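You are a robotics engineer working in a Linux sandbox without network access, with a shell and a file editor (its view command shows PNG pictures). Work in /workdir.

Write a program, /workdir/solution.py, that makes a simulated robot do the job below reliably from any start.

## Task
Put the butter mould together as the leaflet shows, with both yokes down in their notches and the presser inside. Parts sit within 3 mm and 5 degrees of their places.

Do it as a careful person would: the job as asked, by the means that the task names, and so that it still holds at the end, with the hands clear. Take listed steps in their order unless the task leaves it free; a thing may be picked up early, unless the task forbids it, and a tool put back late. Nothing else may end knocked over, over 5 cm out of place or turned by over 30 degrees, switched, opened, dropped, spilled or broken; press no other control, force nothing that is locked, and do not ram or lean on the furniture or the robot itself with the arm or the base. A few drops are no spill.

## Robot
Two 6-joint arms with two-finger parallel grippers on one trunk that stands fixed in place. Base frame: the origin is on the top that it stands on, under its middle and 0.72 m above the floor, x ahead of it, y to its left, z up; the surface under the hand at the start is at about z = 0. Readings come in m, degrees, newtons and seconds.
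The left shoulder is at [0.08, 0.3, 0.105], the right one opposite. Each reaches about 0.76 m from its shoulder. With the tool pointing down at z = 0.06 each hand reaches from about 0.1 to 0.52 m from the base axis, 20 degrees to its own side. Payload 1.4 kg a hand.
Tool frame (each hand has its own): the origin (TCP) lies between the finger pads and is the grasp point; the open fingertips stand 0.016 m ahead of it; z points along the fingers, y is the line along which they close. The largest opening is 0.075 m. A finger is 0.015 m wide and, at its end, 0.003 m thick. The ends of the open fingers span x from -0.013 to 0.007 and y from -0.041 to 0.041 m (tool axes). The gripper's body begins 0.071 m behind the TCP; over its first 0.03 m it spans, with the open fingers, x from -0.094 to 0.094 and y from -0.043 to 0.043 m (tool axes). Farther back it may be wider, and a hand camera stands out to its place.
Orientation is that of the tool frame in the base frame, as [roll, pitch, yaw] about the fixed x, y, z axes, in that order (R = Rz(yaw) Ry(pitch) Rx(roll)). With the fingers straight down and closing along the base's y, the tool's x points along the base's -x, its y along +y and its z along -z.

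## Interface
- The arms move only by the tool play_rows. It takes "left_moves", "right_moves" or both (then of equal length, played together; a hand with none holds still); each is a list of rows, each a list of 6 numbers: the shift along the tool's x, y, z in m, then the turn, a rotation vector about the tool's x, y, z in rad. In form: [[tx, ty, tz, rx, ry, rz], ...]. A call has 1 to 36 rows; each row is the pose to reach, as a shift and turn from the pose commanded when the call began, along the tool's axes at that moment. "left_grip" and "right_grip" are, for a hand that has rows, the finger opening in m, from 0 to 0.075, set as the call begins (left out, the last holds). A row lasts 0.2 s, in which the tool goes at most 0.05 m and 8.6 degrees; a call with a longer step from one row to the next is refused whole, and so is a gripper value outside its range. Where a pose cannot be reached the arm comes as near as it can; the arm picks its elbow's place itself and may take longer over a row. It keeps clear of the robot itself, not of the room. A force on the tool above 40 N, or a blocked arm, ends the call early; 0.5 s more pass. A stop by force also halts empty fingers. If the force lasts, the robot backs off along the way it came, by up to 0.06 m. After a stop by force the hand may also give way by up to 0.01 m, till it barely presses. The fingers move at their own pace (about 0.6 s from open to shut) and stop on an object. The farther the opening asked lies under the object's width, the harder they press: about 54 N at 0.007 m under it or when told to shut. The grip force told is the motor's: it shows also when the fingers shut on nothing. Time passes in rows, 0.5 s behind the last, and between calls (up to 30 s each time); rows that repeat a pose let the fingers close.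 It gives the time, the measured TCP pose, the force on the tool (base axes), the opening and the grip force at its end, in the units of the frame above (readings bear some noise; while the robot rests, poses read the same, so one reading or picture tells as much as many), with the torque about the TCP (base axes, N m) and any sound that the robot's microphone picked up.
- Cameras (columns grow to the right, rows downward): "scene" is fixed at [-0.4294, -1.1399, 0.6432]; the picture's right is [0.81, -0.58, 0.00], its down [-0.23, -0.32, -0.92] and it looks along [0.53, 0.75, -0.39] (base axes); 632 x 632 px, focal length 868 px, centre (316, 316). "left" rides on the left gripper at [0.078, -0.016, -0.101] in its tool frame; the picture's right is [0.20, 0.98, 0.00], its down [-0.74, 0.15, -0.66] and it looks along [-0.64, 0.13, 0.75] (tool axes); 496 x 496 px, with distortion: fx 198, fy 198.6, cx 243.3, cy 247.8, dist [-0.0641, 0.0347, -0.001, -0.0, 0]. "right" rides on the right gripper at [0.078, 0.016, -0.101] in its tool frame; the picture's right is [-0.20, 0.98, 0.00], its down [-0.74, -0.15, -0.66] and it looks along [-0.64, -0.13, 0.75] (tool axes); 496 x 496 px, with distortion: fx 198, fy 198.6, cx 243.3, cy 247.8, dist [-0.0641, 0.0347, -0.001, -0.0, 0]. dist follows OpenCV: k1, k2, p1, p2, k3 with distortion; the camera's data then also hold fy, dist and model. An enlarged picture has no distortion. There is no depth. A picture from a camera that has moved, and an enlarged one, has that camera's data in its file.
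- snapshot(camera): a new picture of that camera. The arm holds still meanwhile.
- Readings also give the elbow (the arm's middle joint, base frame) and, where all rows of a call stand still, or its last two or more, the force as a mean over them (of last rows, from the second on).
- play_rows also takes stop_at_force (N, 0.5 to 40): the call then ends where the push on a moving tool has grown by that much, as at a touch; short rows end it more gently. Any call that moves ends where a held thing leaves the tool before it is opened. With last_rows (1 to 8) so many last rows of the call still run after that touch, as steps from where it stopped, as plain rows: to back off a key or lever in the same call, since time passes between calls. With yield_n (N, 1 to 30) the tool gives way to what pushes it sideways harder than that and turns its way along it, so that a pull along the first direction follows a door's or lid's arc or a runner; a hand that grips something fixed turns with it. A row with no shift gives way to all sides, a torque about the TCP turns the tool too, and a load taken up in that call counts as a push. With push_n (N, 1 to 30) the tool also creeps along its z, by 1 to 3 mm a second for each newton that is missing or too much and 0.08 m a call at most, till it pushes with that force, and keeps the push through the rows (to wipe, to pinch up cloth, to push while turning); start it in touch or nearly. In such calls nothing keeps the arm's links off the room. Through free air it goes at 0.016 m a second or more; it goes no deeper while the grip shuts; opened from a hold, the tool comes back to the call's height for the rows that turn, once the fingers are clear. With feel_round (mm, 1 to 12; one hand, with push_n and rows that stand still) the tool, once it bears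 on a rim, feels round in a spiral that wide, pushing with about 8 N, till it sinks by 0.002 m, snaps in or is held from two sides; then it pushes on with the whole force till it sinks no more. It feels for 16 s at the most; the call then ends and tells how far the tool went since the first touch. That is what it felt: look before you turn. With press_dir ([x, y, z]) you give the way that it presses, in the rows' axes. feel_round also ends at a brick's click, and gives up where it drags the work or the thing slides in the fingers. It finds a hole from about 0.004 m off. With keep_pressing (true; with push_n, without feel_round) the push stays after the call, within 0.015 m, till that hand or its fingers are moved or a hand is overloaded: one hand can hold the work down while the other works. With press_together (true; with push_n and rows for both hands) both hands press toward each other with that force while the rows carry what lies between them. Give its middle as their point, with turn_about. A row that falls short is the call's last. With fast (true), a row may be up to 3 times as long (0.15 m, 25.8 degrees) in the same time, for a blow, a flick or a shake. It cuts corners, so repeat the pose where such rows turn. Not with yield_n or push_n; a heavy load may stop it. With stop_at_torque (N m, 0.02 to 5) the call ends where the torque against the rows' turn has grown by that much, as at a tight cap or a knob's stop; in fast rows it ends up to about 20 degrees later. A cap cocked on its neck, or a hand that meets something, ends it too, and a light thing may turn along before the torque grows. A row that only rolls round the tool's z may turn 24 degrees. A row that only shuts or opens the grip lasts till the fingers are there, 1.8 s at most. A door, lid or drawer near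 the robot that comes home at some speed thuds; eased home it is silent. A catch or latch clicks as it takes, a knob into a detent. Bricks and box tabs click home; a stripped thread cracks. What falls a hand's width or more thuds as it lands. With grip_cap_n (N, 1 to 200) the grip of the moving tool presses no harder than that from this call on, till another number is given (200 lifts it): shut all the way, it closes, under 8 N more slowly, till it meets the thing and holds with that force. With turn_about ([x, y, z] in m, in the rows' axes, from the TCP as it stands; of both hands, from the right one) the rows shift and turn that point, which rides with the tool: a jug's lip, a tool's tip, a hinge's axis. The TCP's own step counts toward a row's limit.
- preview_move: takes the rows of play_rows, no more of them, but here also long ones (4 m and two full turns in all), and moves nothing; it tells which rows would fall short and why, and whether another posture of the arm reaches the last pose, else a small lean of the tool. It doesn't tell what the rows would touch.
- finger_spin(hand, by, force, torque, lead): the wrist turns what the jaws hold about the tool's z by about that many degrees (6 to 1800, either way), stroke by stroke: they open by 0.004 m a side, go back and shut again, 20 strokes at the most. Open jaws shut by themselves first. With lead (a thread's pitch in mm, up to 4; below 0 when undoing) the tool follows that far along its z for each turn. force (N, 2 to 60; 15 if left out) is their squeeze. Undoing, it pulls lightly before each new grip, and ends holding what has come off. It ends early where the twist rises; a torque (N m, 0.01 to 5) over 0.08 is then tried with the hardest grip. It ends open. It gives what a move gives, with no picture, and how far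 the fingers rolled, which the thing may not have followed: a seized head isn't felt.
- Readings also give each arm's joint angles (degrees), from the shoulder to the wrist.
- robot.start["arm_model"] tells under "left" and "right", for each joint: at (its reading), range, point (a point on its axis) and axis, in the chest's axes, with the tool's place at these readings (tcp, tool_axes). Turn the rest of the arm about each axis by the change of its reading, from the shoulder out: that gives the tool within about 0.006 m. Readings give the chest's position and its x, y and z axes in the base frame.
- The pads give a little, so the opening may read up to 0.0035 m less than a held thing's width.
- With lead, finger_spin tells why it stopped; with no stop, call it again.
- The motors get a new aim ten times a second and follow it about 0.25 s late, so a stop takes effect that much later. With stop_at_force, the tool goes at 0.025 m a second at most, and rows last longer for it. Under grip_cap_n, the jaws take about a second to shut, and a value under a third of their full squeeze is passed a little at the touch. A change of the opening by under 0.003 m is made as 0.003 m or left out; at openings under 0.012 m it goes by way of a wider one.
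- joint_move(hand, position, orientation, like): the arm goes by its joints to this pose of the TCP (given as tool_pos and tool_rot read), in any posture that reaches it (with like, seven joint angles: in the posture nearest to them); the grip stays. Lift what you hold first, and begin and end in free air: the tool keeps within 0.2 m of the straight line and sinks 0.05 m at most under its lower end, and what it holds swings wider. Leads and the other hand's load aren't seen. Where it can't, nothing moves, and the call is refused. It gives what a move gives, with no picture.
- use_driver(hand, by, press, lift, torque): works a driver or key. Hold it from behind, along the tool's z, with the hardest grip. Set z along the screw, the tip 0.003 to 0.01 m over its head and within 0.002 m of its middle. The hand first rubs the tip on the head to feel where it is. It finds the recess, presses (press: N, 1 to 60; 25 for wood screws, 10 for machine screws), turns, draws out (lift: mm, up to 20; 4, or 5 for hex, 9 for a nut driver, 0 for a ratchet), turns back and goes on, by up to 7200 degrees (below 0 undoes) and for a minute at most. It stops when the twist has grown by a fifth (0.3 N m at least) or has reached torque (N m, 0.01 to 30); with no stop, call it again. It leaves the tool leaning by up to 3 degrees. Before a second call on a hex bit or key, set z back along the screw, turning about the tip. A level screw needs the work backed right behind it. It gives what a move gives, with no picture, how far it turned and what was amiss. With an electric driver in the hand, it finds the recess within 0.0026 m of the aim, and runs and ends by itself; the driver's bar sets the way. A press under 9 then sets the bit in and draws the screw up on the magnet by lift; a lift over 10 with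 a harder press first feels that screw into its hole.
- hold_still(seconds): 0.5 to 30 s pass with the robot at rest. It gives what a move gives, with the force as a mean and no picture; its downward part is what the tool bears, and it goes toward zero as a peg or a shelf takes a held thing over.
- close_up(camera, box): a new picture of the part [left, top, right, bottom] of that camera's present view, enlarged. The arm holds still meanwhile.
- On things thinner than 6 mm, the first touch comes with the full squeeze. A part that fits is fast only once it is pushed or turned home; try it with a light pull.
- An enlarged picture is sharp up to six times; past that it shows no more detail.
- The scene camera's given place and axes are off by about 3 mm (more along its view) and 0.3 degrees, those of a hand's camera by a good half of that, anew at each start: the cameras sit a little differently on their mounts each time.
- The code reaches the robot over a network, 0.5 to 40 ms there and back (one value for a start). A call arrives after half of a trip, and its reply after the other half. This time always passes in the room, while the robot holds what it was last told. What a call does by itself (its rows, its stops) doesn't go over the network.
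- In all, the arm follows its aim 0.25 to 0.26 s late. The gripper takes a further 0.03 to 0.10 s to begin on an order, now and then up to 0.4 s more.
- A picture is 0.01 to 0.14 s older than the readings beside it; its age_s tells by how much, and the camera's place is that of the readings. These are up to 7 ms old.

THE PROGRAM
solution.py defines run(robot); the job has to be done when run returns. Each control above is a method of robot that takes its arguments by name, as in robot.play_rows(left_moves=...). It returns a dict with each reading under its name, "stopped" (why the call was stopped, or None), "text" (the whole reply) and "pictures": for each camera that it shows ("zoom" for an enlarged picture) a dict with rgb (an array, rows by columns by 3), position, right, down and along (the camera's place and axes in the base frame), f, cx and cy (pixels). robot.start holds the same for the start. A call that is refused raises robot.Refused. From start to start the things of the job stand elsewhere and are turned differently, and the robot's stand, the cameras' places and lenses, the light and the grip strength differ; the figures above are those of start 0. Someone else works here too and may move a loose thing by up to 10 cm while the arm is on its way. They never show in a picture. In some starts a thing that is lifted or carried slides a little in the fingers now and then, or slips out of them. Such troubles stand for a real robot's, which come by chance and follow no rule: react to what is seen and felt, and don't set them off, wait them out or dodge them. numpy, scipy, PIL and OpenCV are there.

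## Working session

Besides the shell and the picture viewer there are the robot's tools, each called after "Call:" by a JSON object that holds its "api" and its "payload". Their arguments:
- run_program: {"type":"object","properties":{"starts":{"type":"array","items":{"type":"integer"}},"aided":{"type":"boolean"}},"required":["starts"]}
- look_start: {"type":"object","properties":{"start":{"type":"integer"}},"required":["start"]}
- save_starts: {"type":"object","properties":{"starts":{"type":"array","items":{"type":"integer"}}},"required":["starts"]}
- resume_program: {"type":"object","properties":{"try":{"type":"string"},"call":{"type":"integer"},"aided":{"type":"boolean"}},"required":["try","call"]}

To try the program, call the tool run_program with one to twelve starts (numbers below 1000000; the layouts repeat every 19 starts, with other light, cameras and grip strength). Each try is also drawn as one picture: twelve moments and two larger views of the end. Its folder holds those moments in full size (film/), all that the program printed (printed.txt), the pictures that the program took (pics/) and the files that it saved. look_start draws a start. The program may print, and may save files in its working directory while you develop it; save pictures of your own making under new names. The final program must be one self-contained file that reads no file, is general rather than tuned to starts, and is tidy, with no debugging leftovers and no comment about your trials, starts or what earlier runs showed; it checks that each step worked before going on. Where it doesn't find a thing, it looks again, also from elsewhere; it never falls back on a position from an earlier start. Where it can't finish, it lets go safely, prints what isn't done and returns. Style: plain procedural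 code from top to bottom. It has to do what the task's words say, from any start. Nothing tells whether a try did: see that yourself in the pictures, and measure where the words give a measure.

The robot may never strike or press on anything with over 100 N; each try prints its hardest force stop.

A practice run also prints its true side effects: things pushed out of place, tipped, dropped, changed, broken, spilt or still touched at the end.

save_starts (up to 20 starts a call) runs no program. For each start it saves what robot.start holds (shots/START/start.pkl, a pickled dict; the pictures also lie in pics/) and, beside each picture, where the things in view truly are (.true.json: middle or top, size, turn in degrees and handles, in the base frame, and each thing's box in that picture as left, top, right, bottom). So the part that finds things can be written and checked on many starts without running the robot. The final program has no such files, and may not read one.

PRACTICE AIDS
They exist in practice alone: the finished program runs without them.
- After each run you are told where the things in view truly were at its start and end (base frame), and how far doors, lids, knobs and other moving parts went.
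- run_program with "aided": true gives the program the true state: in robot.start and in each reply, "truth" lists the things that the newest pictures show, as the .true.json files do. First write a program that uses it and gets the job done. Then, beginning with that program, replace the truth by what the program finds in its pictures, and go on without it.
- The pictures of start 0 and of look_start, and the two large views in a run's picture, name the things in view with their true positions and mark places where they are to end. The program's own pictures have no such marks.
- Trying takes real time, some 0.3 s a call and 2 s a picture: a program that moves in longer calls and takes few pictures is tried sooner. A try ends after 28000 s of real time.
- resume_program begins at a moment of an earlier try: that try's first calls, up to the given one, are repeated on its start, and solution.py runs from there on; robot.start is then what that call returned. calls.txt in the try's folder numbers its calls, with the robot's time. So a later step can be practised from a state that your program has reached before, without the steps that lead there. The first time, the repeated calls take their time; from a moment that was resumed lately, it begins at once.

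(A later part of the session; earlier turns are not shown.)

```bash
cd /workdir; cat src/c_motion.py src/e_job.py
```

```text
# ------------------------------------------------------------------ motion
# An arm's "q" is what its joints read and its "aim" what they are told. A
# joint only moves once its aim leads it by its friction's worth.

FRICTION = np.array([0.38, 1.4, 0.85, 0.62, 0.75, 0.6]) * DEG
STIFFNESS = np.array([80, 80, 80, 10, 10, 10])


def tool_reading(reply, hand):
    return at(*np.divide(reply[hand + "_tool_pos"], MM)) @ turn(*reply[hand + "_tool_rot"])


def take_readings(arm, reply):
    arm["q"] = joints_for(arm, tool_reading(reply, arm["hand"]))
    arm["width"] = reply[arm["hand"] + "_grip_width"]


def new_arm(start, hand):
    foot = np.array(start["arm_model"][hand]["point"][0]) * [1, 1, 0] + start["chest position"]
    arm = {"hand": hand, "foot": at(*foot / MM), "load": None,
           "lag": {1: FRICTION.copy(), -1: FRICTION.copy()},
           "mount": inv(tool_reading(start, hand)) @ camera_pose(start["pictures"][hand])}
    take_readings(arm, start)
    arm["pictured"] = arm["q"]
    return arm


def anchor(state, arm):
    """Aim the arm at the pose that it has, so that its aim is known."""
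    arm["aim"] = arm["q"].clip(JOINT_LOW, JOINT_HIGH)
    tool = tool_at(arm, arm["aim"])
    angles = Rotation.from_matrix(tool[:3, :3]).as_euler("xyz", degrees=True)
    take_readings(arm, state["robot"].joint_move(hand=arm["hand"], position=tool[:3, 3].tolist(),
                                                 orientation=angles.tolist()))


def stepped(arm, path, pace):
    """A path of joint angles after its first, in steps no longer than this share of a row's limit."""
    steps = []
    for a, b in zip(path[:-1], path[1:]):
        tools = tool_at(arm, np.linspace(a, b, 9))
        twists = 8 * twist_of(inv(tools[:-1]) @ tools[1:])
        rows = max(norm(twists[:, :3], axis=1).max() / 0.047, norm(twists[:, 3:], axis=1).max() / (8 * DEG))
        steps += list(np.linspace(a, b, int(rows / pace) + 2)[1:])
    return np.array(steps)


def is_holding(arm):
    """Whether the fingers stand as far apart as what they took is thick."""
    return abs(arm["width"] + MM - arm["thickness"]) < 4 * MM


def held_pose(state, arm):
    """Where the part in the hand is, in the robot's frame."""
    return true_tool(state["belief"], arm, arm["q"]) @ state["belief"]["pose"][arm["load"]]


def play(state, arm, aims, opening=None):
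    """Send the aim through these joint angles, a row each."""
    hand = arm["hand"]
    aims = stepped(arm, [arm["aim"], *np.clip(aims, JOINT_LOW, JOINT_HIGH)], 1)
    grip = {} if opening is None else {hand + "_grip": float(opening)}
    for first in range(0, len(aims), 36):
        part = aims[first:first + 36]
        rows = twist_of(inv(tool_at(arm, arm["aim"])) @ tool_at(arm, part))
        reply = state["robot"].play_rows(**{hand + "_moves": rows.tolist()}, **grip)
        arm["aim"] = part[-1]
        take_readings(arm, reply)
        if reply["stopped"] or "short" in reply["text"]:
            # A stop changes the aim of the idle arm too.
            for each in state["arms"].values():
                take_readings(each, reply)
                anchor(state, each)
        name = arm["load"]
        if name and not is_holding(arm):
            state["dropped"][name] = held_pose(state, arm)
            state["near"][name] = held_pose(state, arm)[:3, 3]
            forget(state["belief"], name)
            state["lost"].add(name)
            arm["load"] = None
            raise Setback(f"{name} has left the fingers")
        if reply["stopped"]:
            raise Setback(f"the {hand} arm was stopped: {reply['stopped']}")


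def leading(arm, path):
    """The aims that take the joints along a path in spite of their friction."""
    way = (np.diff([arm["q"], *path], axis=0) / (0.04 * DEG)).clip(-1, 1)
    return path + way * np.where(way > 0, arm["lag"][1], arm["lag"][-1])


def glide(state, arm, path, pace, opening=None):
    """Move through free air along a path of joint angles, and learn how far the joints trail their aim."""
    path = stepped(arm, [arm["q"], *path], pace)
    aims = leading(arm, path)
    play(state, arm, [*aims, aims[-1]], opening)
    stretch = path[-1] - path[max(len(path) - 4, 0)]
    for way, lag in arm["lag"].items():
        moving = (way * stretch > 1.2 * DEG) & (way * (aims[-1] - path[-1]) > 0)
        lag += 0.3 * moving * ((way * (arm["aim"] - arm["q"])).clip(0, 2.2 * FRICTION) - lag)


def settle(state, arm, tool, point, tolerance):
    """Bring the tool to a pose by small moves of the joints that are worth it.

    The tolerance holds for a frame that is fixed to the tool. Gives the error that is left there, in tolerances.
    """
    tolerance = np.array(tolerance) * ([MM] * 3 + [DEG] * 3)
    for moves_left in range(4, -1, -1):
        error = twist_of(inv(true_tool(state["belief"], arm, arm["q"]) @ point) @ tool @ point) / tolerance
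        if np.abs(error).max() < 1 or not moves_left:
            break
        slope = jacobian(arm, arm["q"], point) / tolerance[:, None]
        scatter = (norm(slope, axis=0) * 0.22 * FRICTION) ** 2
        room = JOINT_LOW - arm["q"], JOINT_HIGH - arm["q"]
        options = []
        for moving in itertools.product((0, 1), repeat=6):
            change = (np.linalg.lstsq(slope * moving, error, rcond=None)[0] * moving).clip(*room)
            options.append((norm(slope @ change - error) ** 2 + scatter @ moving, tuple(change)))
        change = np.array(min(options)[1])
        if not change.any():
            break
        aim = leading(arm, [arm["q"] + change])[0]
        play(state, arm, [*np.linspace(arm["aim"], aim, 4)[1:], aim])
    return np.abs(error).max()


def set_fingers(state, arm, opening):
    play(state, arm, [arm["aim"]] * 4, opening)


def relax(state, arm):
    """Take the strain off what the hand holds or touches."""
    play(state, arm, np.linspace(arm["aim"], arm["q"], 4)[1:])


def pressing(arm, q, point):
    """How far the joints have to be led for each newton that a point fixed to the tool presses down."""
    return -(tool_at(arm, q) @ point)[2, :3] @ jacobian(arm, q, point)[:3] / STIFFNESS


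def frame_around(state, camera, spot):
    """The part of a camera's picture that shows the surroundings of a spot, or else all of it."""
    lens, arm = state["lenses"][camera], state["arms"].get(camera)
    size = np.array(lens["rgb"].shape[1::-1])
    if spot is not None:
        pose = true_tool(state["belief"], arm, arm["q"]) @ arm["mount"] if arm else camera_pose(lens)
        x, y, depth = moved(inv(pose), spot[None])[0]
        half = min(0.16 * lens["f"] / max(depth, 0.01), size.min() / 2)
        middle = (np.array([x, y]) * lens["f"] / max(depth, 0.01) + [lens["cx"], lens["cy"]]).clip(half, size - half)
        return [int(v) for v in (*middle - half, *middle + half)]
    return [0, 0, int(size[0]), int(size[1])]


def look(state, camera, spot=None):
    """Take a picture into the belief, allowing for what may have changed since the last one."""
    belief = state["belief"]
    picture = state["robot"].close_up(camera=camera, box=frame_around(state, camera, spot))["pictures"]["zoom"]
    for hand, arm in state["arms"].items():
        kept = np.exp(-0.05 - norm(arm["q"] - arm["pictured"]) / (60 * DEG))
        belief["slack"][hand] *= kept
        fade(belief, (hand, "slack"), kept, SLACK)
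        arm["pictured"] = arm["q"]
    for name, pose in belief["pose"].items():
        if belief["on"][name] in HANDS:
            widen(belief, name, held_spread(name, pose, 0.2))
        elif name in seated(state, "side"):
            widen(belief, name, spread(0, 0, 0, 0.3, 0, 0))
        elif belief["on"][name] is None and name not in FIXED:
            widen(belief, name, lying_spread(pose, 0.3, 0.2))
    view = make_view(belief, camera, picture, state["arms"])
    update(state, view)
    # In the mould the presser's plate lies in shadow, so its knob has to show that it is there.
    if seated(state, "presser") and tone_share(state["belief"], view, "presser", KNOB) > 0.75:
        view["confirms"].add("presser")
    loose = [name for name in THINGS if state["belief"]["on"].get(name) is None]
    state["lost"] = (state["lost"] | view["denies"] & set(loose) - set(FIXED)) - view["confirms"]
    for name, pose in standing(state["belief"]).items():
        if name not in state["lost"]:
            state["near"][name] = (pose @ shape_of(name)["middle"])[:3, 3]
    for name in loose:
        search = search_tumbled if state["surveyed"] and name != "base" else search_upright
        if name in state["lost"] and camera in state["trusted"] and search(state, view, name):
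            state["lost"].remove(name)
            state["near"][name] = (state["belief"]["pose"][name] @ shape_of(name)["middle"])[:3, 3]
    return view


# ------------------------------------------------------------------ survey

SOUGHT = ("base", "side rack", "end rack", "leaflet", "presser", "yoke 1", "yoke 2")
STATIONS = ([("scene", 0)] + [(hand, outward) for hand in HANDS for outward in (-50, -15, 25)]
            + [(hand, outward) for hand in HANDS for outward in (-70, -32, 5, 50)])


def raised_joints(arm, outward):
    """The hand high above the bench, swung out to its own side by this many degrees."""
    return np.array([outward * np.sign(arm["foot"][1, 3]), -5, 92, 82, 0, 0]) * DEG


def travel(state, arm, goal, opening=None):
    if not np.isfinite(goal).all():
        raise Setback(f"the {arm['hand']} arm does not reach")
    path = route(state, arm, goal, max(arm["width"], opening or 0))
    glide(state, arm, path, 0.55 if arm["load"] else 0.8, opening)


def swing(state, arm, outward):
    goal = raised_joints(arm, outward)
    if norm(arm["q"] - goal) < 10 * DEG:
        return
    if state["surveyed"]:
        travel(state, arm, goal)
    else:
        glide(state, arm, [np.r_[arm["q"][0], goal[1:]], goal], 0.8)


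def parking(lens, arm):
    """The outward swing, well out of the way, at which the arm hides least of the bench from the scene camera."""
    sights = corners([np.linspace(0.15, 0.5, 8), np.linspace(-0.55, 0.35, 19), [0.03]]) - lens["position"]
    sights /= norm(sights, axis=1, keepdims=True)

    def hidden(outward):
        middles, radii = arm_balls(arm, raised_joints(arm, outward), 0.05)
        return (norm(np.cross(sights[:, None], middles - lens["position"]), axis=2) < radii).any(1).mean()

    return min((70, 85, 100, 110), key=lambda outward: hidden(outward) + outward / 2000)


def park(state, but=None):
    for hand, arm in state["arms"].items():
        if hand != but:
            swing(state, arm, parking(state["lenses"]["scene"], arm))


def go_to(state, arm, tool, opening=None):
    """With the other arm out of the way, take the tool to a pose."""
    park(state, arm["hand"])
    travel(state, arm, motor_joints(state["belief"], arm, tool).clip(JOINT_LOW, JOINT_HIGH), opening)


def visit(state, camera, outward):
    park(state, camera)
    if camera in HANDS:
        swing(state, state["arms"][camera], outward + state["setbacks"] * state["rng"].uniform(-2, 2))
    return look(state, camera)


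def survey(state):
    """Look over the bench afresh, from the scene camera and both hands, till the hands have seen all its things."""
    state.update(belief=new_belief(state["arms"]), lost=set(SOUGHT), trusted={"scene"}, bare=False, covered=False)
    unseen = set(SOUGHT) - {"leaflet"}
    for count, (camera, outward) in enumerate(STATIONS, 1):
        view = visit(state, camera, outward)
        if camera in state["trusted"] - {"scene"}:
            unseen -= view["confirms"]
            note_bench(state, view)
        for name in unseen & view["denies"] & (state["lost"] | set(FIXED)):
            forget(state["belief"], name)
            state["lost"].add(name)
        if camera not in state["trusted"] or "leaflet" in state["lost"]:
            look(state, "scene")
        if count >= 7 and not unseen and "leaflet" not in state["lost"] and state["trusted"] >= set(HANDS):
            state["surveyed"] = True
            return
    raise Setback("the things on the bench were not all found")


def overlook(state, spot):
    """Look down on a spot from one of the sides that a hand can get to."""
    tools = np.array([at(*spot[:2] / MM, 190) @ turn(y=180 + tilt, z=about) @ at(back) for about, tilt, back in
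                      itertools.product(range(0, 360, 30), (-15, 0, 15), (-20, 50))])
    costs = {hand: path_cost(state, arm, tools[:, None], 0.075) + 2 * state["rng"].random(len(tools))
             for hand, arm in state["arms"].items()}
    hand = min(HANDS, key=lambda hand: costs[hand].min())
    if not np.isfinite(costs[hand].min()):
        return look(state, "scene", spot)
    go_to(state, state["arms"][hand], tools[costs[hand].argmin()])
    return look(state, hand)


def seek(state, name):
    """Look for a thing from above where it was last or seems to be, and from all around, till a view bears it out."""
    state["hint"].pop(name, None)
    stations = [None, STATIONS[0], None, None, *STATIONS[1:7], None, None, *STATIONS[7:], None, None]
    for count, station in enumerate(stations):
        if name not in state["lost"]:
            view = overlook(state, state["near"][name])
        elif station:
            view = visit(state, *station)
        elif name in state["hint"]:
            view = overlook(state, state["hint"][name])
            state["hint"].pop(name)
        else:
            view = overlook(state, state["near"][name] + state["rng"].normal(size=3) * min(count, 4) * 15 * MM)
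        if name in view["confirms"]:
            return
    raise Setback(f"{name} is not found")
```

```bash
cd /workdir; cat src/d_plan.py
```

```text
# --------------------------------------------------------------- obstacles

CELL = 0.01
FAR_BENCH = np.arange(0.45, 0.85, CELL), np.arange(-0.85, 0.85, CELL)
CLUTTER_HEIGHT = 0.16
SAFE_HEIGHT = 0.105


def note_bench(state, view):
    """Note which cells of the bench's far part a view shows bare, and which covered by something unknown."""
    belief = state["belief"]
    pixels = project(view, moved(from_world(belief, view), corners([*FAR_BENCH, [0]])))
    known = cv2.dilate(explained(belief, view).astype(np.uint8), np.ones((9, 9), np.uint8)) > 0
    shown = lookup(view["open"] & ~known, pixels)
    bright, red = lookup(view["tones"], pixels).T
    bare = (np.abs(red) < 0.17) & (bright < 0.3)
    state["bare"] = state["bare"] | shown & bare
    state["covered"] = state["covered"] | shown & ~bare
    blocked = (state["covered"] & ~state["bare"]).reshape(len(FAR_BENCH[0]), -1).astype(np.uint8)
    blocked = cv2.morphologyEx(blocked, cv2.MORPH_OPEN, np.ones((3, 3), np.uint8))
    blocked[-1] = 1
    state["free"] = distance_transform_edt(1 - blocked) * CELL


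def obstacles(state, arm, but):
    """Boxes, as pose and half sizes, for the things and the robot's own posts."""
    posts = [(at(z=55), [55, 55, 60]), (TRUNK @ at(z=260), [35, 35, 280])]
    posts += [(other["foot"] @ at(z=150), [75, 75, 260]) for other in state["arms"].values() if other is not arm]
    boxes = [(pose, np.array(half) * MM) for pose, half in posts]
    for name, pose in standing(state["belief"]).items():
        if name not in but:
            for box in shape_of(name)["hull"]:
                boxes.append((pose @ at(*box.mean(1) / MM), np.ptp(box, axis=1) / 2 + 8 * MM * (name == "leaflet")))
    return boxes


def distances(state, boxes, points):
    """How far points are from the nearest box or unknown thing."""
    flat = points.reshape(-1, 3)
    cells = (flat[:, [1, 0]] - [FAR_BENCH[1][0], FAR_BENCH[0][0]]) / CELL
    aside = lookup(state["free"], cells) + (FAR_BENCH[0][0] - flat[:, 0]).clip(0) - 15 * MM
    nearest = np.hypot(aside.clip(0), (flat[:, 2] - CLUTTER_HEIGHT).clip(0))
    flat = flat.astype(np.float32).T
    for pose, half in boxes:
        local = inv(pose).astype(np.float32)
        beyond = np.abs(local[:3, :3] @ flat + local[:3, 3:]) - half[:, None].astype(np.float32)
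        nearest = np.minimum(nearest, norm(beyond.clip(0), axis=0) + beyond.max(0).clip(None, 0))
    return nearest.reshape(points.shape[:-1])


def clearance(state, arm, q, opening, load=None, but=()):
    """At each of these joint readings, the gap between the arm, with any points that it carries, and the room."""
    points, radii = arm_balls(arm, q + state["belief"]["offset"][arm["hand"]], opening)
    if load is not None:
        points = np.concatenate([points, moved(true_tool(state["belief"], arm, q), load)], -2)
        radii = np.r_[radii, np.zeros(len(load))]
    off_foot = norm(points[..., :2] - arm["foot"][:2, 3], axis=-1) - 0.07
    off_foot[..., :len(LINK_BALLS[0]) + len(LINK_BALLS[1])] = np.inf
    return (np.min([distances(state, obstacles(state, arm, but), points), points[..., 2], off_foot], 0) - radii).min(-1)


def load_points(state, arm):
    name = arm["load"]
    return moved(state["belief"]["pose"][name], shape_of(name)["skin"]) if name else None


# ------------------------------------------------------------------ travel

def lifted(arm, q):
    """Joint angles with the tool above its pose at q, nearer to the shoulder or not."""
    tool = tool_at(arm, q)
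    inward = (arm["foot"] - tool)[:2, 3]
    shifts = [at(*inward / norm(inward) * back, up)
              for up in (0, 30, 60, 100, 150) for back in (0, 40, 90) if up >= back / 2]
    options = joints_for(arm, np.array(shifts) @ tool).clip(JOINT_LOW + 2 * DEG, JOINT_HIGH - 2 * DEG)
    return [q, *options[np.isfinite(options).all(1)][1:]]


def lowest(state, arm, q):
    """The height of the lowest point of the hand and of what it holds."""
    points = FINGER if arm["load"] is None else np.vstack([FINGER, load_points(state, arm)])
    return moved(true_tool(state["belief"], arm, q), points)[..., 2].min()


def route(state, arm, goal, opening):
    """The joint angles through which the arm best gets to a goal: clear of everything, and high if it can."""
    load = load_points(state, arm)

    def gaps(a, b):
        line = np.vstack([a, stepped(arm, [a, b], 0.35)])
        return clearance(state, arm, line, opening, load)

    def leads_out(end, via):
        line = gaps(end, via)
        return line.min() > min(line[0] - 2 * MM, 15 * MM)

    def best_of(paths):
        best, best_worth = None, 0
        for path in paths:
            legs = list(zip(path[:-1], path[1:]))
            too_low = 0.1 * max(SAFE_HEIGHT - min(lowest(state, arm, np.linspace(a, b, 5)) for a, b in legs), 0)
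            if min(clearance(state, arm, np.array(path), opening, load).min(), 35 * MM) - too_low > best_worth:
                gap = min(35 * MM, *(gaps(a, b).min() for a, b in legs))
                if gap > 6 * MM and gap - too_low > best_worth:
                    best, best_worth = [*path, goal], gap - too_low
        return best

    def around(q):
        return (q + state["rng"].normal(size=6) * 15 * DEG).clip(JOINT_LOW, JOINT_HIGH)

    def ways_out(end):
        vias = [via for via in lifted(arm, end) if leads_out(end, via)]
        if clearance(state, arm, np.array(vias), opening, load).max() < 15 * MM:
            vias += [via for via in map(around, [vias[-1], end] * 60) if leads_out(end, via)][:12]
        return vias

    pairs = sorted(itertools.product(ways_out(arm["q"]), ways_out(goal)),
                   key=lambda pair: norm(pair[0] - arm["q"]) + norm(pair[1] - goal))
    detours = ((a, around((a + b) / 2), b) for a, b in itertools.islice(itertools.cycle(pairs), 300))
    path = best_of(pairs) or best_of(detours)
    if not path:
        raise Setback(f"the {arm['hand']} arm has no clear way")
    return path


# ------------------------------------------------------------------ grasps
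# For each of a part's axes along which the fingers can close: its thickness there,
# and the opening that they come and go with. A side that lies flat is too wide for
# them, and is taken by the horn beside a notch.

JAWS = {"side": {0: (6.5, 14.5), 1: (12, 30)}, "end": {0: (66.8, 75), 1: (10, 28)},
        "yoke": {1: (14, 30), 2: (16, 32)}, "presser": {0: (28, 44), 1: (28, 44)}}
RISE = {"side": 60, "end": 60, "yoke": 40, "presser": 52}
HIGHEST_GRASP = {"side": 81, "end": 81, "yoke": 51, "presser": 94}
# How a fallen part lies, with what is to come up pointing along x, and the point over which the fingertips end.
FALLEN = {"side": [(turn(y=90) @ turn(z=90), (88.75 * s, 0, 75.7)) for s in BOTH],
          "end": [(turn(y=90) @ turn(z=90), (0, 0, z)) for z in (52, 34)],
          "yoke": [(turn(x=a), (x, 0, 30)) for a in (90, -90) for x in (18, -10)] + [(turn(x=180), (20, 0, 0))],
          "presser": [(turn(y=102) @ turn(z=90), (0, 0, 81)), (turn(y=118.5), (0, 0, 81))]}


def jaws(kind, hold):
    return np.multiply(JAWS[kind][np.abs(hold[:3, 1]).argmax()], MM)


def grasps(kind):
    """Poses of the tool in a part's frame that keep the rest of the hand off it, and what each costs."""
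    spins = range(0, 360, 20) if kind == "presser" else (0, 180)
    pinches = list(itertools.product({"side": (0, -25, 25), "end": (0, -7, 7)}.get(kind, [0]), range(-40, 41, 8)))
    if kind == "end":
        pinches += [(16 * way, tilt * way) for way in BOTH for tilt in (45, 55, 70, 90)]
    poses, costs = [], []
    for about, (shift, tilt) in itertools.product(spins, pinches):
        tip = 16 * np.cos(tilt * DEG) + 4 * abs(np.sin(tilt * DEG))
        height = {"side": 52, "end": 54, "yoke": 28 + tip, "presser": 75}[kind]
        poses.append(at(shift, 0, height) @ turn(y=180 + tilt, z=about))
        costs.append(0.5 * (shift != 0))
    tilts = (0, 12, 24, 31, 38) if kind == "side" else (-30, -15, 0, 12, 24, 31, 38)
    on_fallen = itertools.product(FALLEN[kind], (0, 180), (0, 180), tilts, (2, 4.5))
    for (rotation, point), way, about, tilt, gap in on_fallen:
        # The back of a finger slopes, and needs room where it comes down upright beside an edge.
        tips = at(3 * (about > 0 and tilt == 0), 0, gap + 8 * abs(np.sin(tilt * DEG))) @ turn(y=180 + tilt)
        poses.append(turn(z=way) @ inv(laid(kind, rotation, point)) @ tips @ turn(z=about) @ at(1, 0, -16))
        costs.append(gap)
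    poses, hull, balls = np.array(poses), SHAPES[kind]["hull"], LINK_BALLS[3]
    beyond = np.abs(moved(poses, balls[:, :3])[:, :, None] - hull.mean(2)) - np.ptp(hull, axis=2) / 2
    clear = (norm(beyond.clip(0), axis=3).min(2) - balls[:, 3]).min(1) > 8 * MM
    return poses[clear], np.array(costs)[clear]


def slant_costs(stance, holds, limit=75):
    """What the hand's slant costs in each of these grasps on a part that stands like this on the bench."""
    tools, balls = stance @ holds, LINK_BALLS[3]
    slant = np.arccos(-tools[:, 2, 2].clip(-1, 1)) / DEG
    bottom = (moved(tools, balls[:, :3])[..., 2] - balls[:, 3]).min(1)
    return np.where((slant < limit) & (bottom > 5 * MM), (slant / 35) ** 2, np.inf)


def reach_cost(state, arm, tools):
    """For paths of tool poses: their joint readings and a cost that grows toward the limits of reach."""
    q = motor_joints(state["belief"], arm, tools)
    spare = np.nan_to_num(np.minimum(q - JOINT_LOW, JOINT_HIGH - q), nan=-1).min((-1, -2)) / DEG
    stretch = np.nan_to_num((55 - q[..., 2].min(-1) / DEG).clip(0) / 15)
    return q, np.where(spare > 0.7, 3 / spare.clip(1) + 2 * (3 - spare).clip(0) + stretch ** 2, np.inf)


def path_cost(state, arm, tools, openings, but=()):
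    """The cost of reach and of narrow gaps for paths of tool poses; infinite where one cannot be taken."""
    q, cost = reach_cost(state, arm, tools)
    for i in np.flatnonzero(np.isfinite(cost)):
        gap = clearance(state, arm, q[i], np.resize(openings, len(q))[i], but=but).min() / MM
        cost[i] += 4 / max(gap, 1.5) + 4 * max(1.5 - gap, 0) if gap > -3 else np.inf
    return cost


def approach(kind, poses):
    """Paths that come down on these poses, or lead off them, at right angles to their y."""
    up = [0, 0, 1] - poses[..., :3, 1] * poses[..., 2, 1, None]
    paths = np.repeat(poses[..., None, :, :], 4, -3)
    paths[..., :3, 3] += RISE[kind] * MM * np.c_[[1, 0.66, 0.33, 0]] * up[..., None, :]
    return paths


def descent(name, pose, holds):
    """The paths on which the tool comes down into these grasps on a part, each from above the part's top."""
    paths = approach(kind_of(name), pose @ holds)
    top = moved(pose, shape_of(name)["skin"])[:, 2].max()
    paths[..., 0, 2, 3] = paths[..., 0, 2, 3].clip(top + 24 * MM)
    return paths


def taking_cost(state, arm, name, pose, holds):
    """For each grasp, the cost of coming down on a part at this pose."""
    cost = np.where((pose @ holds)[:, 2, 2] < -0.3, 0, np.inf)
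    usable = np.isfinite(cost)
    if usable.any():
        openings = [jaws(kind_of(name), hold)[1] for hold in holds[usable]]
        cost[usable] = path_cost(state, arm, descent(name, pose, holds[usable]), openings, [name])
    return cost


# -------------------------------------------------------------- ways to fit
# The fits are closer than the arm is exact. So each part comes in askew and
# off to one side, and is then drawn against what it has to lie along. A way has
# a point of the part, the mirrorings that it allows, and that point's steps
# from its place: x, y, z, turns about x, y, z, newtons pressed down, and rows.

EITHER_END = [(1, 1), (-1, 1)]
ANY_CORNER = list(itertools.product(BOTH, BOTH))
WAYS = {
    # A lower corner dips into the groove and is drawn to the groove's wall and end.
    "side": ((92, 6, 0), ANY_CORNER, [
        (-5, -4, 22, -6, 2.5, 0, 0, 0), (-5, -4, 11, -6, 2.5, 0, 0, 4), (-5, -4, 8, -6, 2.5, 0, 2, 3),
        (-4, 9, 7, -6, 2.5, 0, 2, 6), (-2, 7, 4, -1, 2.5, 0, 1.5, 5), (13, 2, 4, 0, 2, 0, 0.5, 7),
        (11, 1, 2, 0, 0, 0, 2, 4)]),
    # One edge enters its housing askew and is the hinge for the other; the sides give way and close on it.
    "end": ((33.4, -5, 0), EITHER_END, [
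        (-4, 5, 88, 0, 0, 45, 0, 0), (-4, 5, 63, 0, 0, 45, 0, 6), (1.5, 5, 63, 0, 0, 45, 0, 3),
        (1.5, 2.5, 63, 0, 0, 30, 0, 4), (1.5, -0.5, 63, 0, 0, 20, 0, 3), (1.5, -3, 63, 0, 0, 3, 0, 6),
        (0, -3, 61, 0, 0, 2, 0, 3), (0, -2, 58, 0, 0, -3, 0, 7), (0, 0, 54, 0, 0, 0, 0, 4)]),
    # One leg hooks behind a side, the other follows, and the bar, tipped, slides along the sides into the notches.
    "yoke": ((42.5, 0, 0), ANY_CORNER, [
        (6, -9, 43, -18, 11, 0, 0, 0), (6, -9, 22, -18, 11, 0, 0, 6), (-2.5, -9, 22, -18, 11, 0, 0, 4),
        (-1.5, -13, 18, -18, 0, 0, 0, 6), (0, -14, 6, -18, 0, 0, 2, 6), (0, 2, 2, -18, 0, 0, 2, 10),
        (0, 5, 1.5, -2, 0, 0, 3, 12)]),
    # A corner dips into the mould and is drawn into the mould's corner.
    "presser": ((54, 29, 0), ANY_CORNER, [
        (-6, -6, 80, -9, 5, 0, 0, 0), (-6, -6, 61, -9, 5, 0, 1, 6), (3, 3, 60, -9, 5, 0, 1, 4),
        (2, 2, 54, 0, 0, 0, 1, 6), (0, 0, 44, 0, 0, 0, 0, 3)]),
}


def way_of(kind, mirror, every_row=False):
    """The poses of a part in the frame of its place along its mirrored way, and the forces that press it down."""
    point, _, steps = WAYS[kind]
    sx, sy = mirror
    point = at(*np.multiply(point, (sx, sy, 1)))
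    steps = np.array(steps) * (sx, sy, 1, sy, sx, sx * sy, 1, 1)
    if every_row:
        steps = np.vstack([np.linspace(a, b, int(b[7]) + 1)[1:] for a, b in zip(steps[:-1], steps[1:])])
    return np.array([point @ at(*step[:3]) @ turn(*step[3:6]) @ inv(point) for step in steps]), steps[:, 6]


def seated(state, kind):
    return [name for name, on in state["belief"]["on"].items() if on == "base" and kind_of(name) == kind]


def free_seats(state, kind):
    """The places in the base's frame that are still empty for this kind."""
    taken = [state["belief"]["pose"][name] for name in seated(state, kind)]
    return [seat for seat in SEATS[kind] if all(norm((seat - pose)[:2, 3]) > 0.02 for pose in taken)]


def fitting_costs(state, arm, name, holds, limit):
    """The choices of place, way round and mirroring for a part, and the cost of each with each grasp, up to a limit."""
    kind, base = kind_of(name), state["belief"]["pose"]["base"]
    choices = list(itertools.product(free_seats(state, kind), SAME[kind], WAYS[kind][1]))
    beside = [name] + (["end 1", "end 2"] if kind == "yoke" else [])
    costs = np.tile(slant_costs(at(z=50), holds, 50), (len(choices), 1))
    usable = np.isfinite(costs[0])
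    for cost, (seat, same, mirror) in zip(costs, choices if usable.any() else ()):
        poses = np.concatenate([base @ seat @ way_of(kind, mirror)[0], approach(kind, base @ seat)]) @ same
        cost[usable] += path_cost(state, arm, poses @ holds[usable, None], (JAWS[kind][1][0] + 4) * MM, beside)
    return choices, np.where(costs < limit + state["setbacks"], costs, np.inf)


def resting_spots(state, arm, name, stance):
    """Poses on the bench, with room around them, at which a part can wait like this for a new grasp."""
    spots = corners([np.arange(140, 520, 20), np.arange(-520, 521, 26), np.arange(0, 360, 20)])
    poses = np.array([at(x, y) for x, y, _ in spots]) @ spin(2, spots[:, 2] * DEG)
    x, y, _ = moved(stance, shape_of(name)["skin"]).T
    outline = corners([np.linspace(x.min(), x.max(), 6), np.linspace(y.min(), y.max(), 3), [0.015]])
    return poses[distances(state, obstacles(state, arm, [name]), moved(poses, outline)).min(1) > 30 * MM] @ stance


def spot_for(state, name, spots, down, up):
    """The cost, the grasp's index and the spot with which a part is best set down and taken anew.

    down and up list the grasps for these two steps, each as its cost, arm, pose and index.
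    """
    def cheapest(options):
        options = sorted(options, key=lambda option: option[0])[:14]
        table = np.array([cost + reach_cost(state, arm, approach(kind_of(name), spots @ hold)[:, [0, -1]])[1]
                          for cost, arm, hold, _ in options])
        return table.min(0), [options[i] for i in table.argmin(0)]

    (down_cost, down), (up_cost, up) = cheapest(down), cheapest(up)
    total = down_cost + up_cost + norm((spots - state["belief"]["pose"]["base"])[:, :2, 3], axis=1)
    total += state["setbacks"] * state["rng"].random(len(spots))
    best = np.inf, None, None
    for i in np.argsort(total)[:150]:
        if total[i] < best[0]:
            cost = sum(cost + taking_cost(state, arm, name, spots[i], hold[None])[0]
                       for cost, arm, hold, _ in (down[i], up[i]))
            best = min(best, (cost, down[i][3], spots[i]), key=lambda option: option[0])
    return best


def best_spot(state, arm, name, holds, costs, onward):
    """Where to set down a part held in one of these grasps: upright, or else so that it can be got upright.

    onward gives for each hand the cost of fitting with each of the kind's grasps. Gives cost, grasp's index and pose.
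    """
    usual, own = grasps(kind_of(name))
    best = np.inf, None, None
    for level, stances in enumerate(STANCES[kind_of(name)]):
        for stance in stances:
            down = [(cost + 10 * level, arm, holds[i], i)
                    for i, cost in enumerate(costs + slant_costs(stance, holds)) if np.isfinite(cost)]
            up = [(cost, state["arms"][hand], usual[i], i) for hand in onward
                  for i, cost in enumerate(onward[hand] + slant_costs(stance, usual)) if np.isfinite(cost)]
            spots = resting_spots(state, arm, name, stance) if down and up else []
            if len(spots):
                best = min(best, spot_for(state, name, spots, down, up), key=lambda option: option[0])
        if best[0] < 10 * (level + 1) + np.min(costs):
            break
        onward = dict.fromkeys(HANDS, own + np.min([slant_costs(stance, usual) for stance in stances], 0))
    return best


def onward_costs(state, name):
    """For each hand, the cost of fitting a part with each of its kind's grasps."""
    holds, own = grasps(kind_of(name))
    costs = {hand: own + fitting_costs(state, arm, name, holds, 11)[1].min(0) for hand, arm in state["arms"].items()}
    if not np.isfinite(list(costs.values())).any():
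        raise Setback(f"no grasp gets {name} to its place")
    return costs


def choose_grasp(state, names):
    """The arm, part and grasp to go on with, if any: to fit the part at once, or else to stand it nearer."""
    belief, kind = state["belief"], kind_of(names[0])
    holds, own = grasps(kind)
    onward = {name: onward_costs(state, name) for name in names}
    # An end is the same upside down.
    flips = [np.eye(4), at(z=75) @ turn(x=180)] if kind == "end" else [np.eye(4)]
    taking, options = {}, []
    for name, hand, flip in itertools.product(names, HANDS, range(len(flips))):
        cost = taking_cost(state, state["arms"][hand], name, belief["pose"][name] @ flips[flip], holds)
        taking[name, hand, flip] = cost + [state["tried"].count((name, hand, index)) for index in range(len(holds))]
        cost = taking[name, hand, flip] + onward[name][hand]
        options.append((cost.min(), name, hand, flip, cost.argmin()))
    if min(options)[0] > 6:
        for (name, hand, flip), cost in taking.items():
            cost, index, _ = best_spot(state, state["arms"][hand], name, holds, cost + own, onward[name])
            options.append((cost + 3, name, hand, flip, index or 0))
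    cost, name, hand, flip, index = min(options)
    if not np.isfinite(cost):
        return None
    if flip:
        put(belief, name, belief["pose"][name] @ flips[flip], spread(3, 3, 3, 3, 3, 3, SHAPES[kind]["middle"]))
    state["tried"].append((name, hand, index))
    return state["arms"][hand], name, holds[index]


# The fingertips' path in a push: how far past the part's rear, and how high.
PUSH = [(-20, 70), (-20, 35), (-20, 0), (5, 0), (30, 0), (55, 0), (45, 70)]


def choose_push(state, name):
    """The arm and the path of its shut fingers that best push a part into the open, and within easy reach."""
    rng = state["rng"]
    points = moved(state["belief"]["pose"][name], shape_of(name)["faces"][0])
    best = np.inf, None, None
    for arm, point in itertools.product(state["arms"].values(), rng.choice(points, 600)):
        frame = at(*point[:2] / MM, max(point[2] / MM - 6, 3)) @ spin(2, rng.uniform(0, 2 * np.pi))
        along, aside, _ = moved(inv(frame), points).T / MM
        rear = along[np.abs(aside) < 12].min()
        hand = turn(z=rng.uniform(0, 360)) @ turn(y=180 + rng.normal() * 25) @ at(z=-16)
        tools = frame @ [at(rear + x, 0, z) for x, z in PUSH] @ hand
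        shifted = points[::4] + np.multiply.outer([0, 12, 30, 55], frame[:3, 0])[:, None] * MM
        room = distances(state, obstacles(state, arm, [name]), shifted).min(1) / MM
        if room.min() > min(room[0] - 1, 10):
            off_reach = abs(norm((shifted[-1].mean(0) - arm["foot"][:3, 3])[:2]) / MM - 300)
            cost = abs(aside.mean()) / 10 + off_reach / 40 - min(room[-1], 50) / 8
            if cost < best[0]:
                cost += path_cost(state, arm, tools[None, :3], 0)[0]
                cost += path_cost(state, arm, tools[None, 3:], 0, [name])[0]
                best = min(best, (cost, arm, tools), key=lambda option: option[0])
    return best[1:]
```

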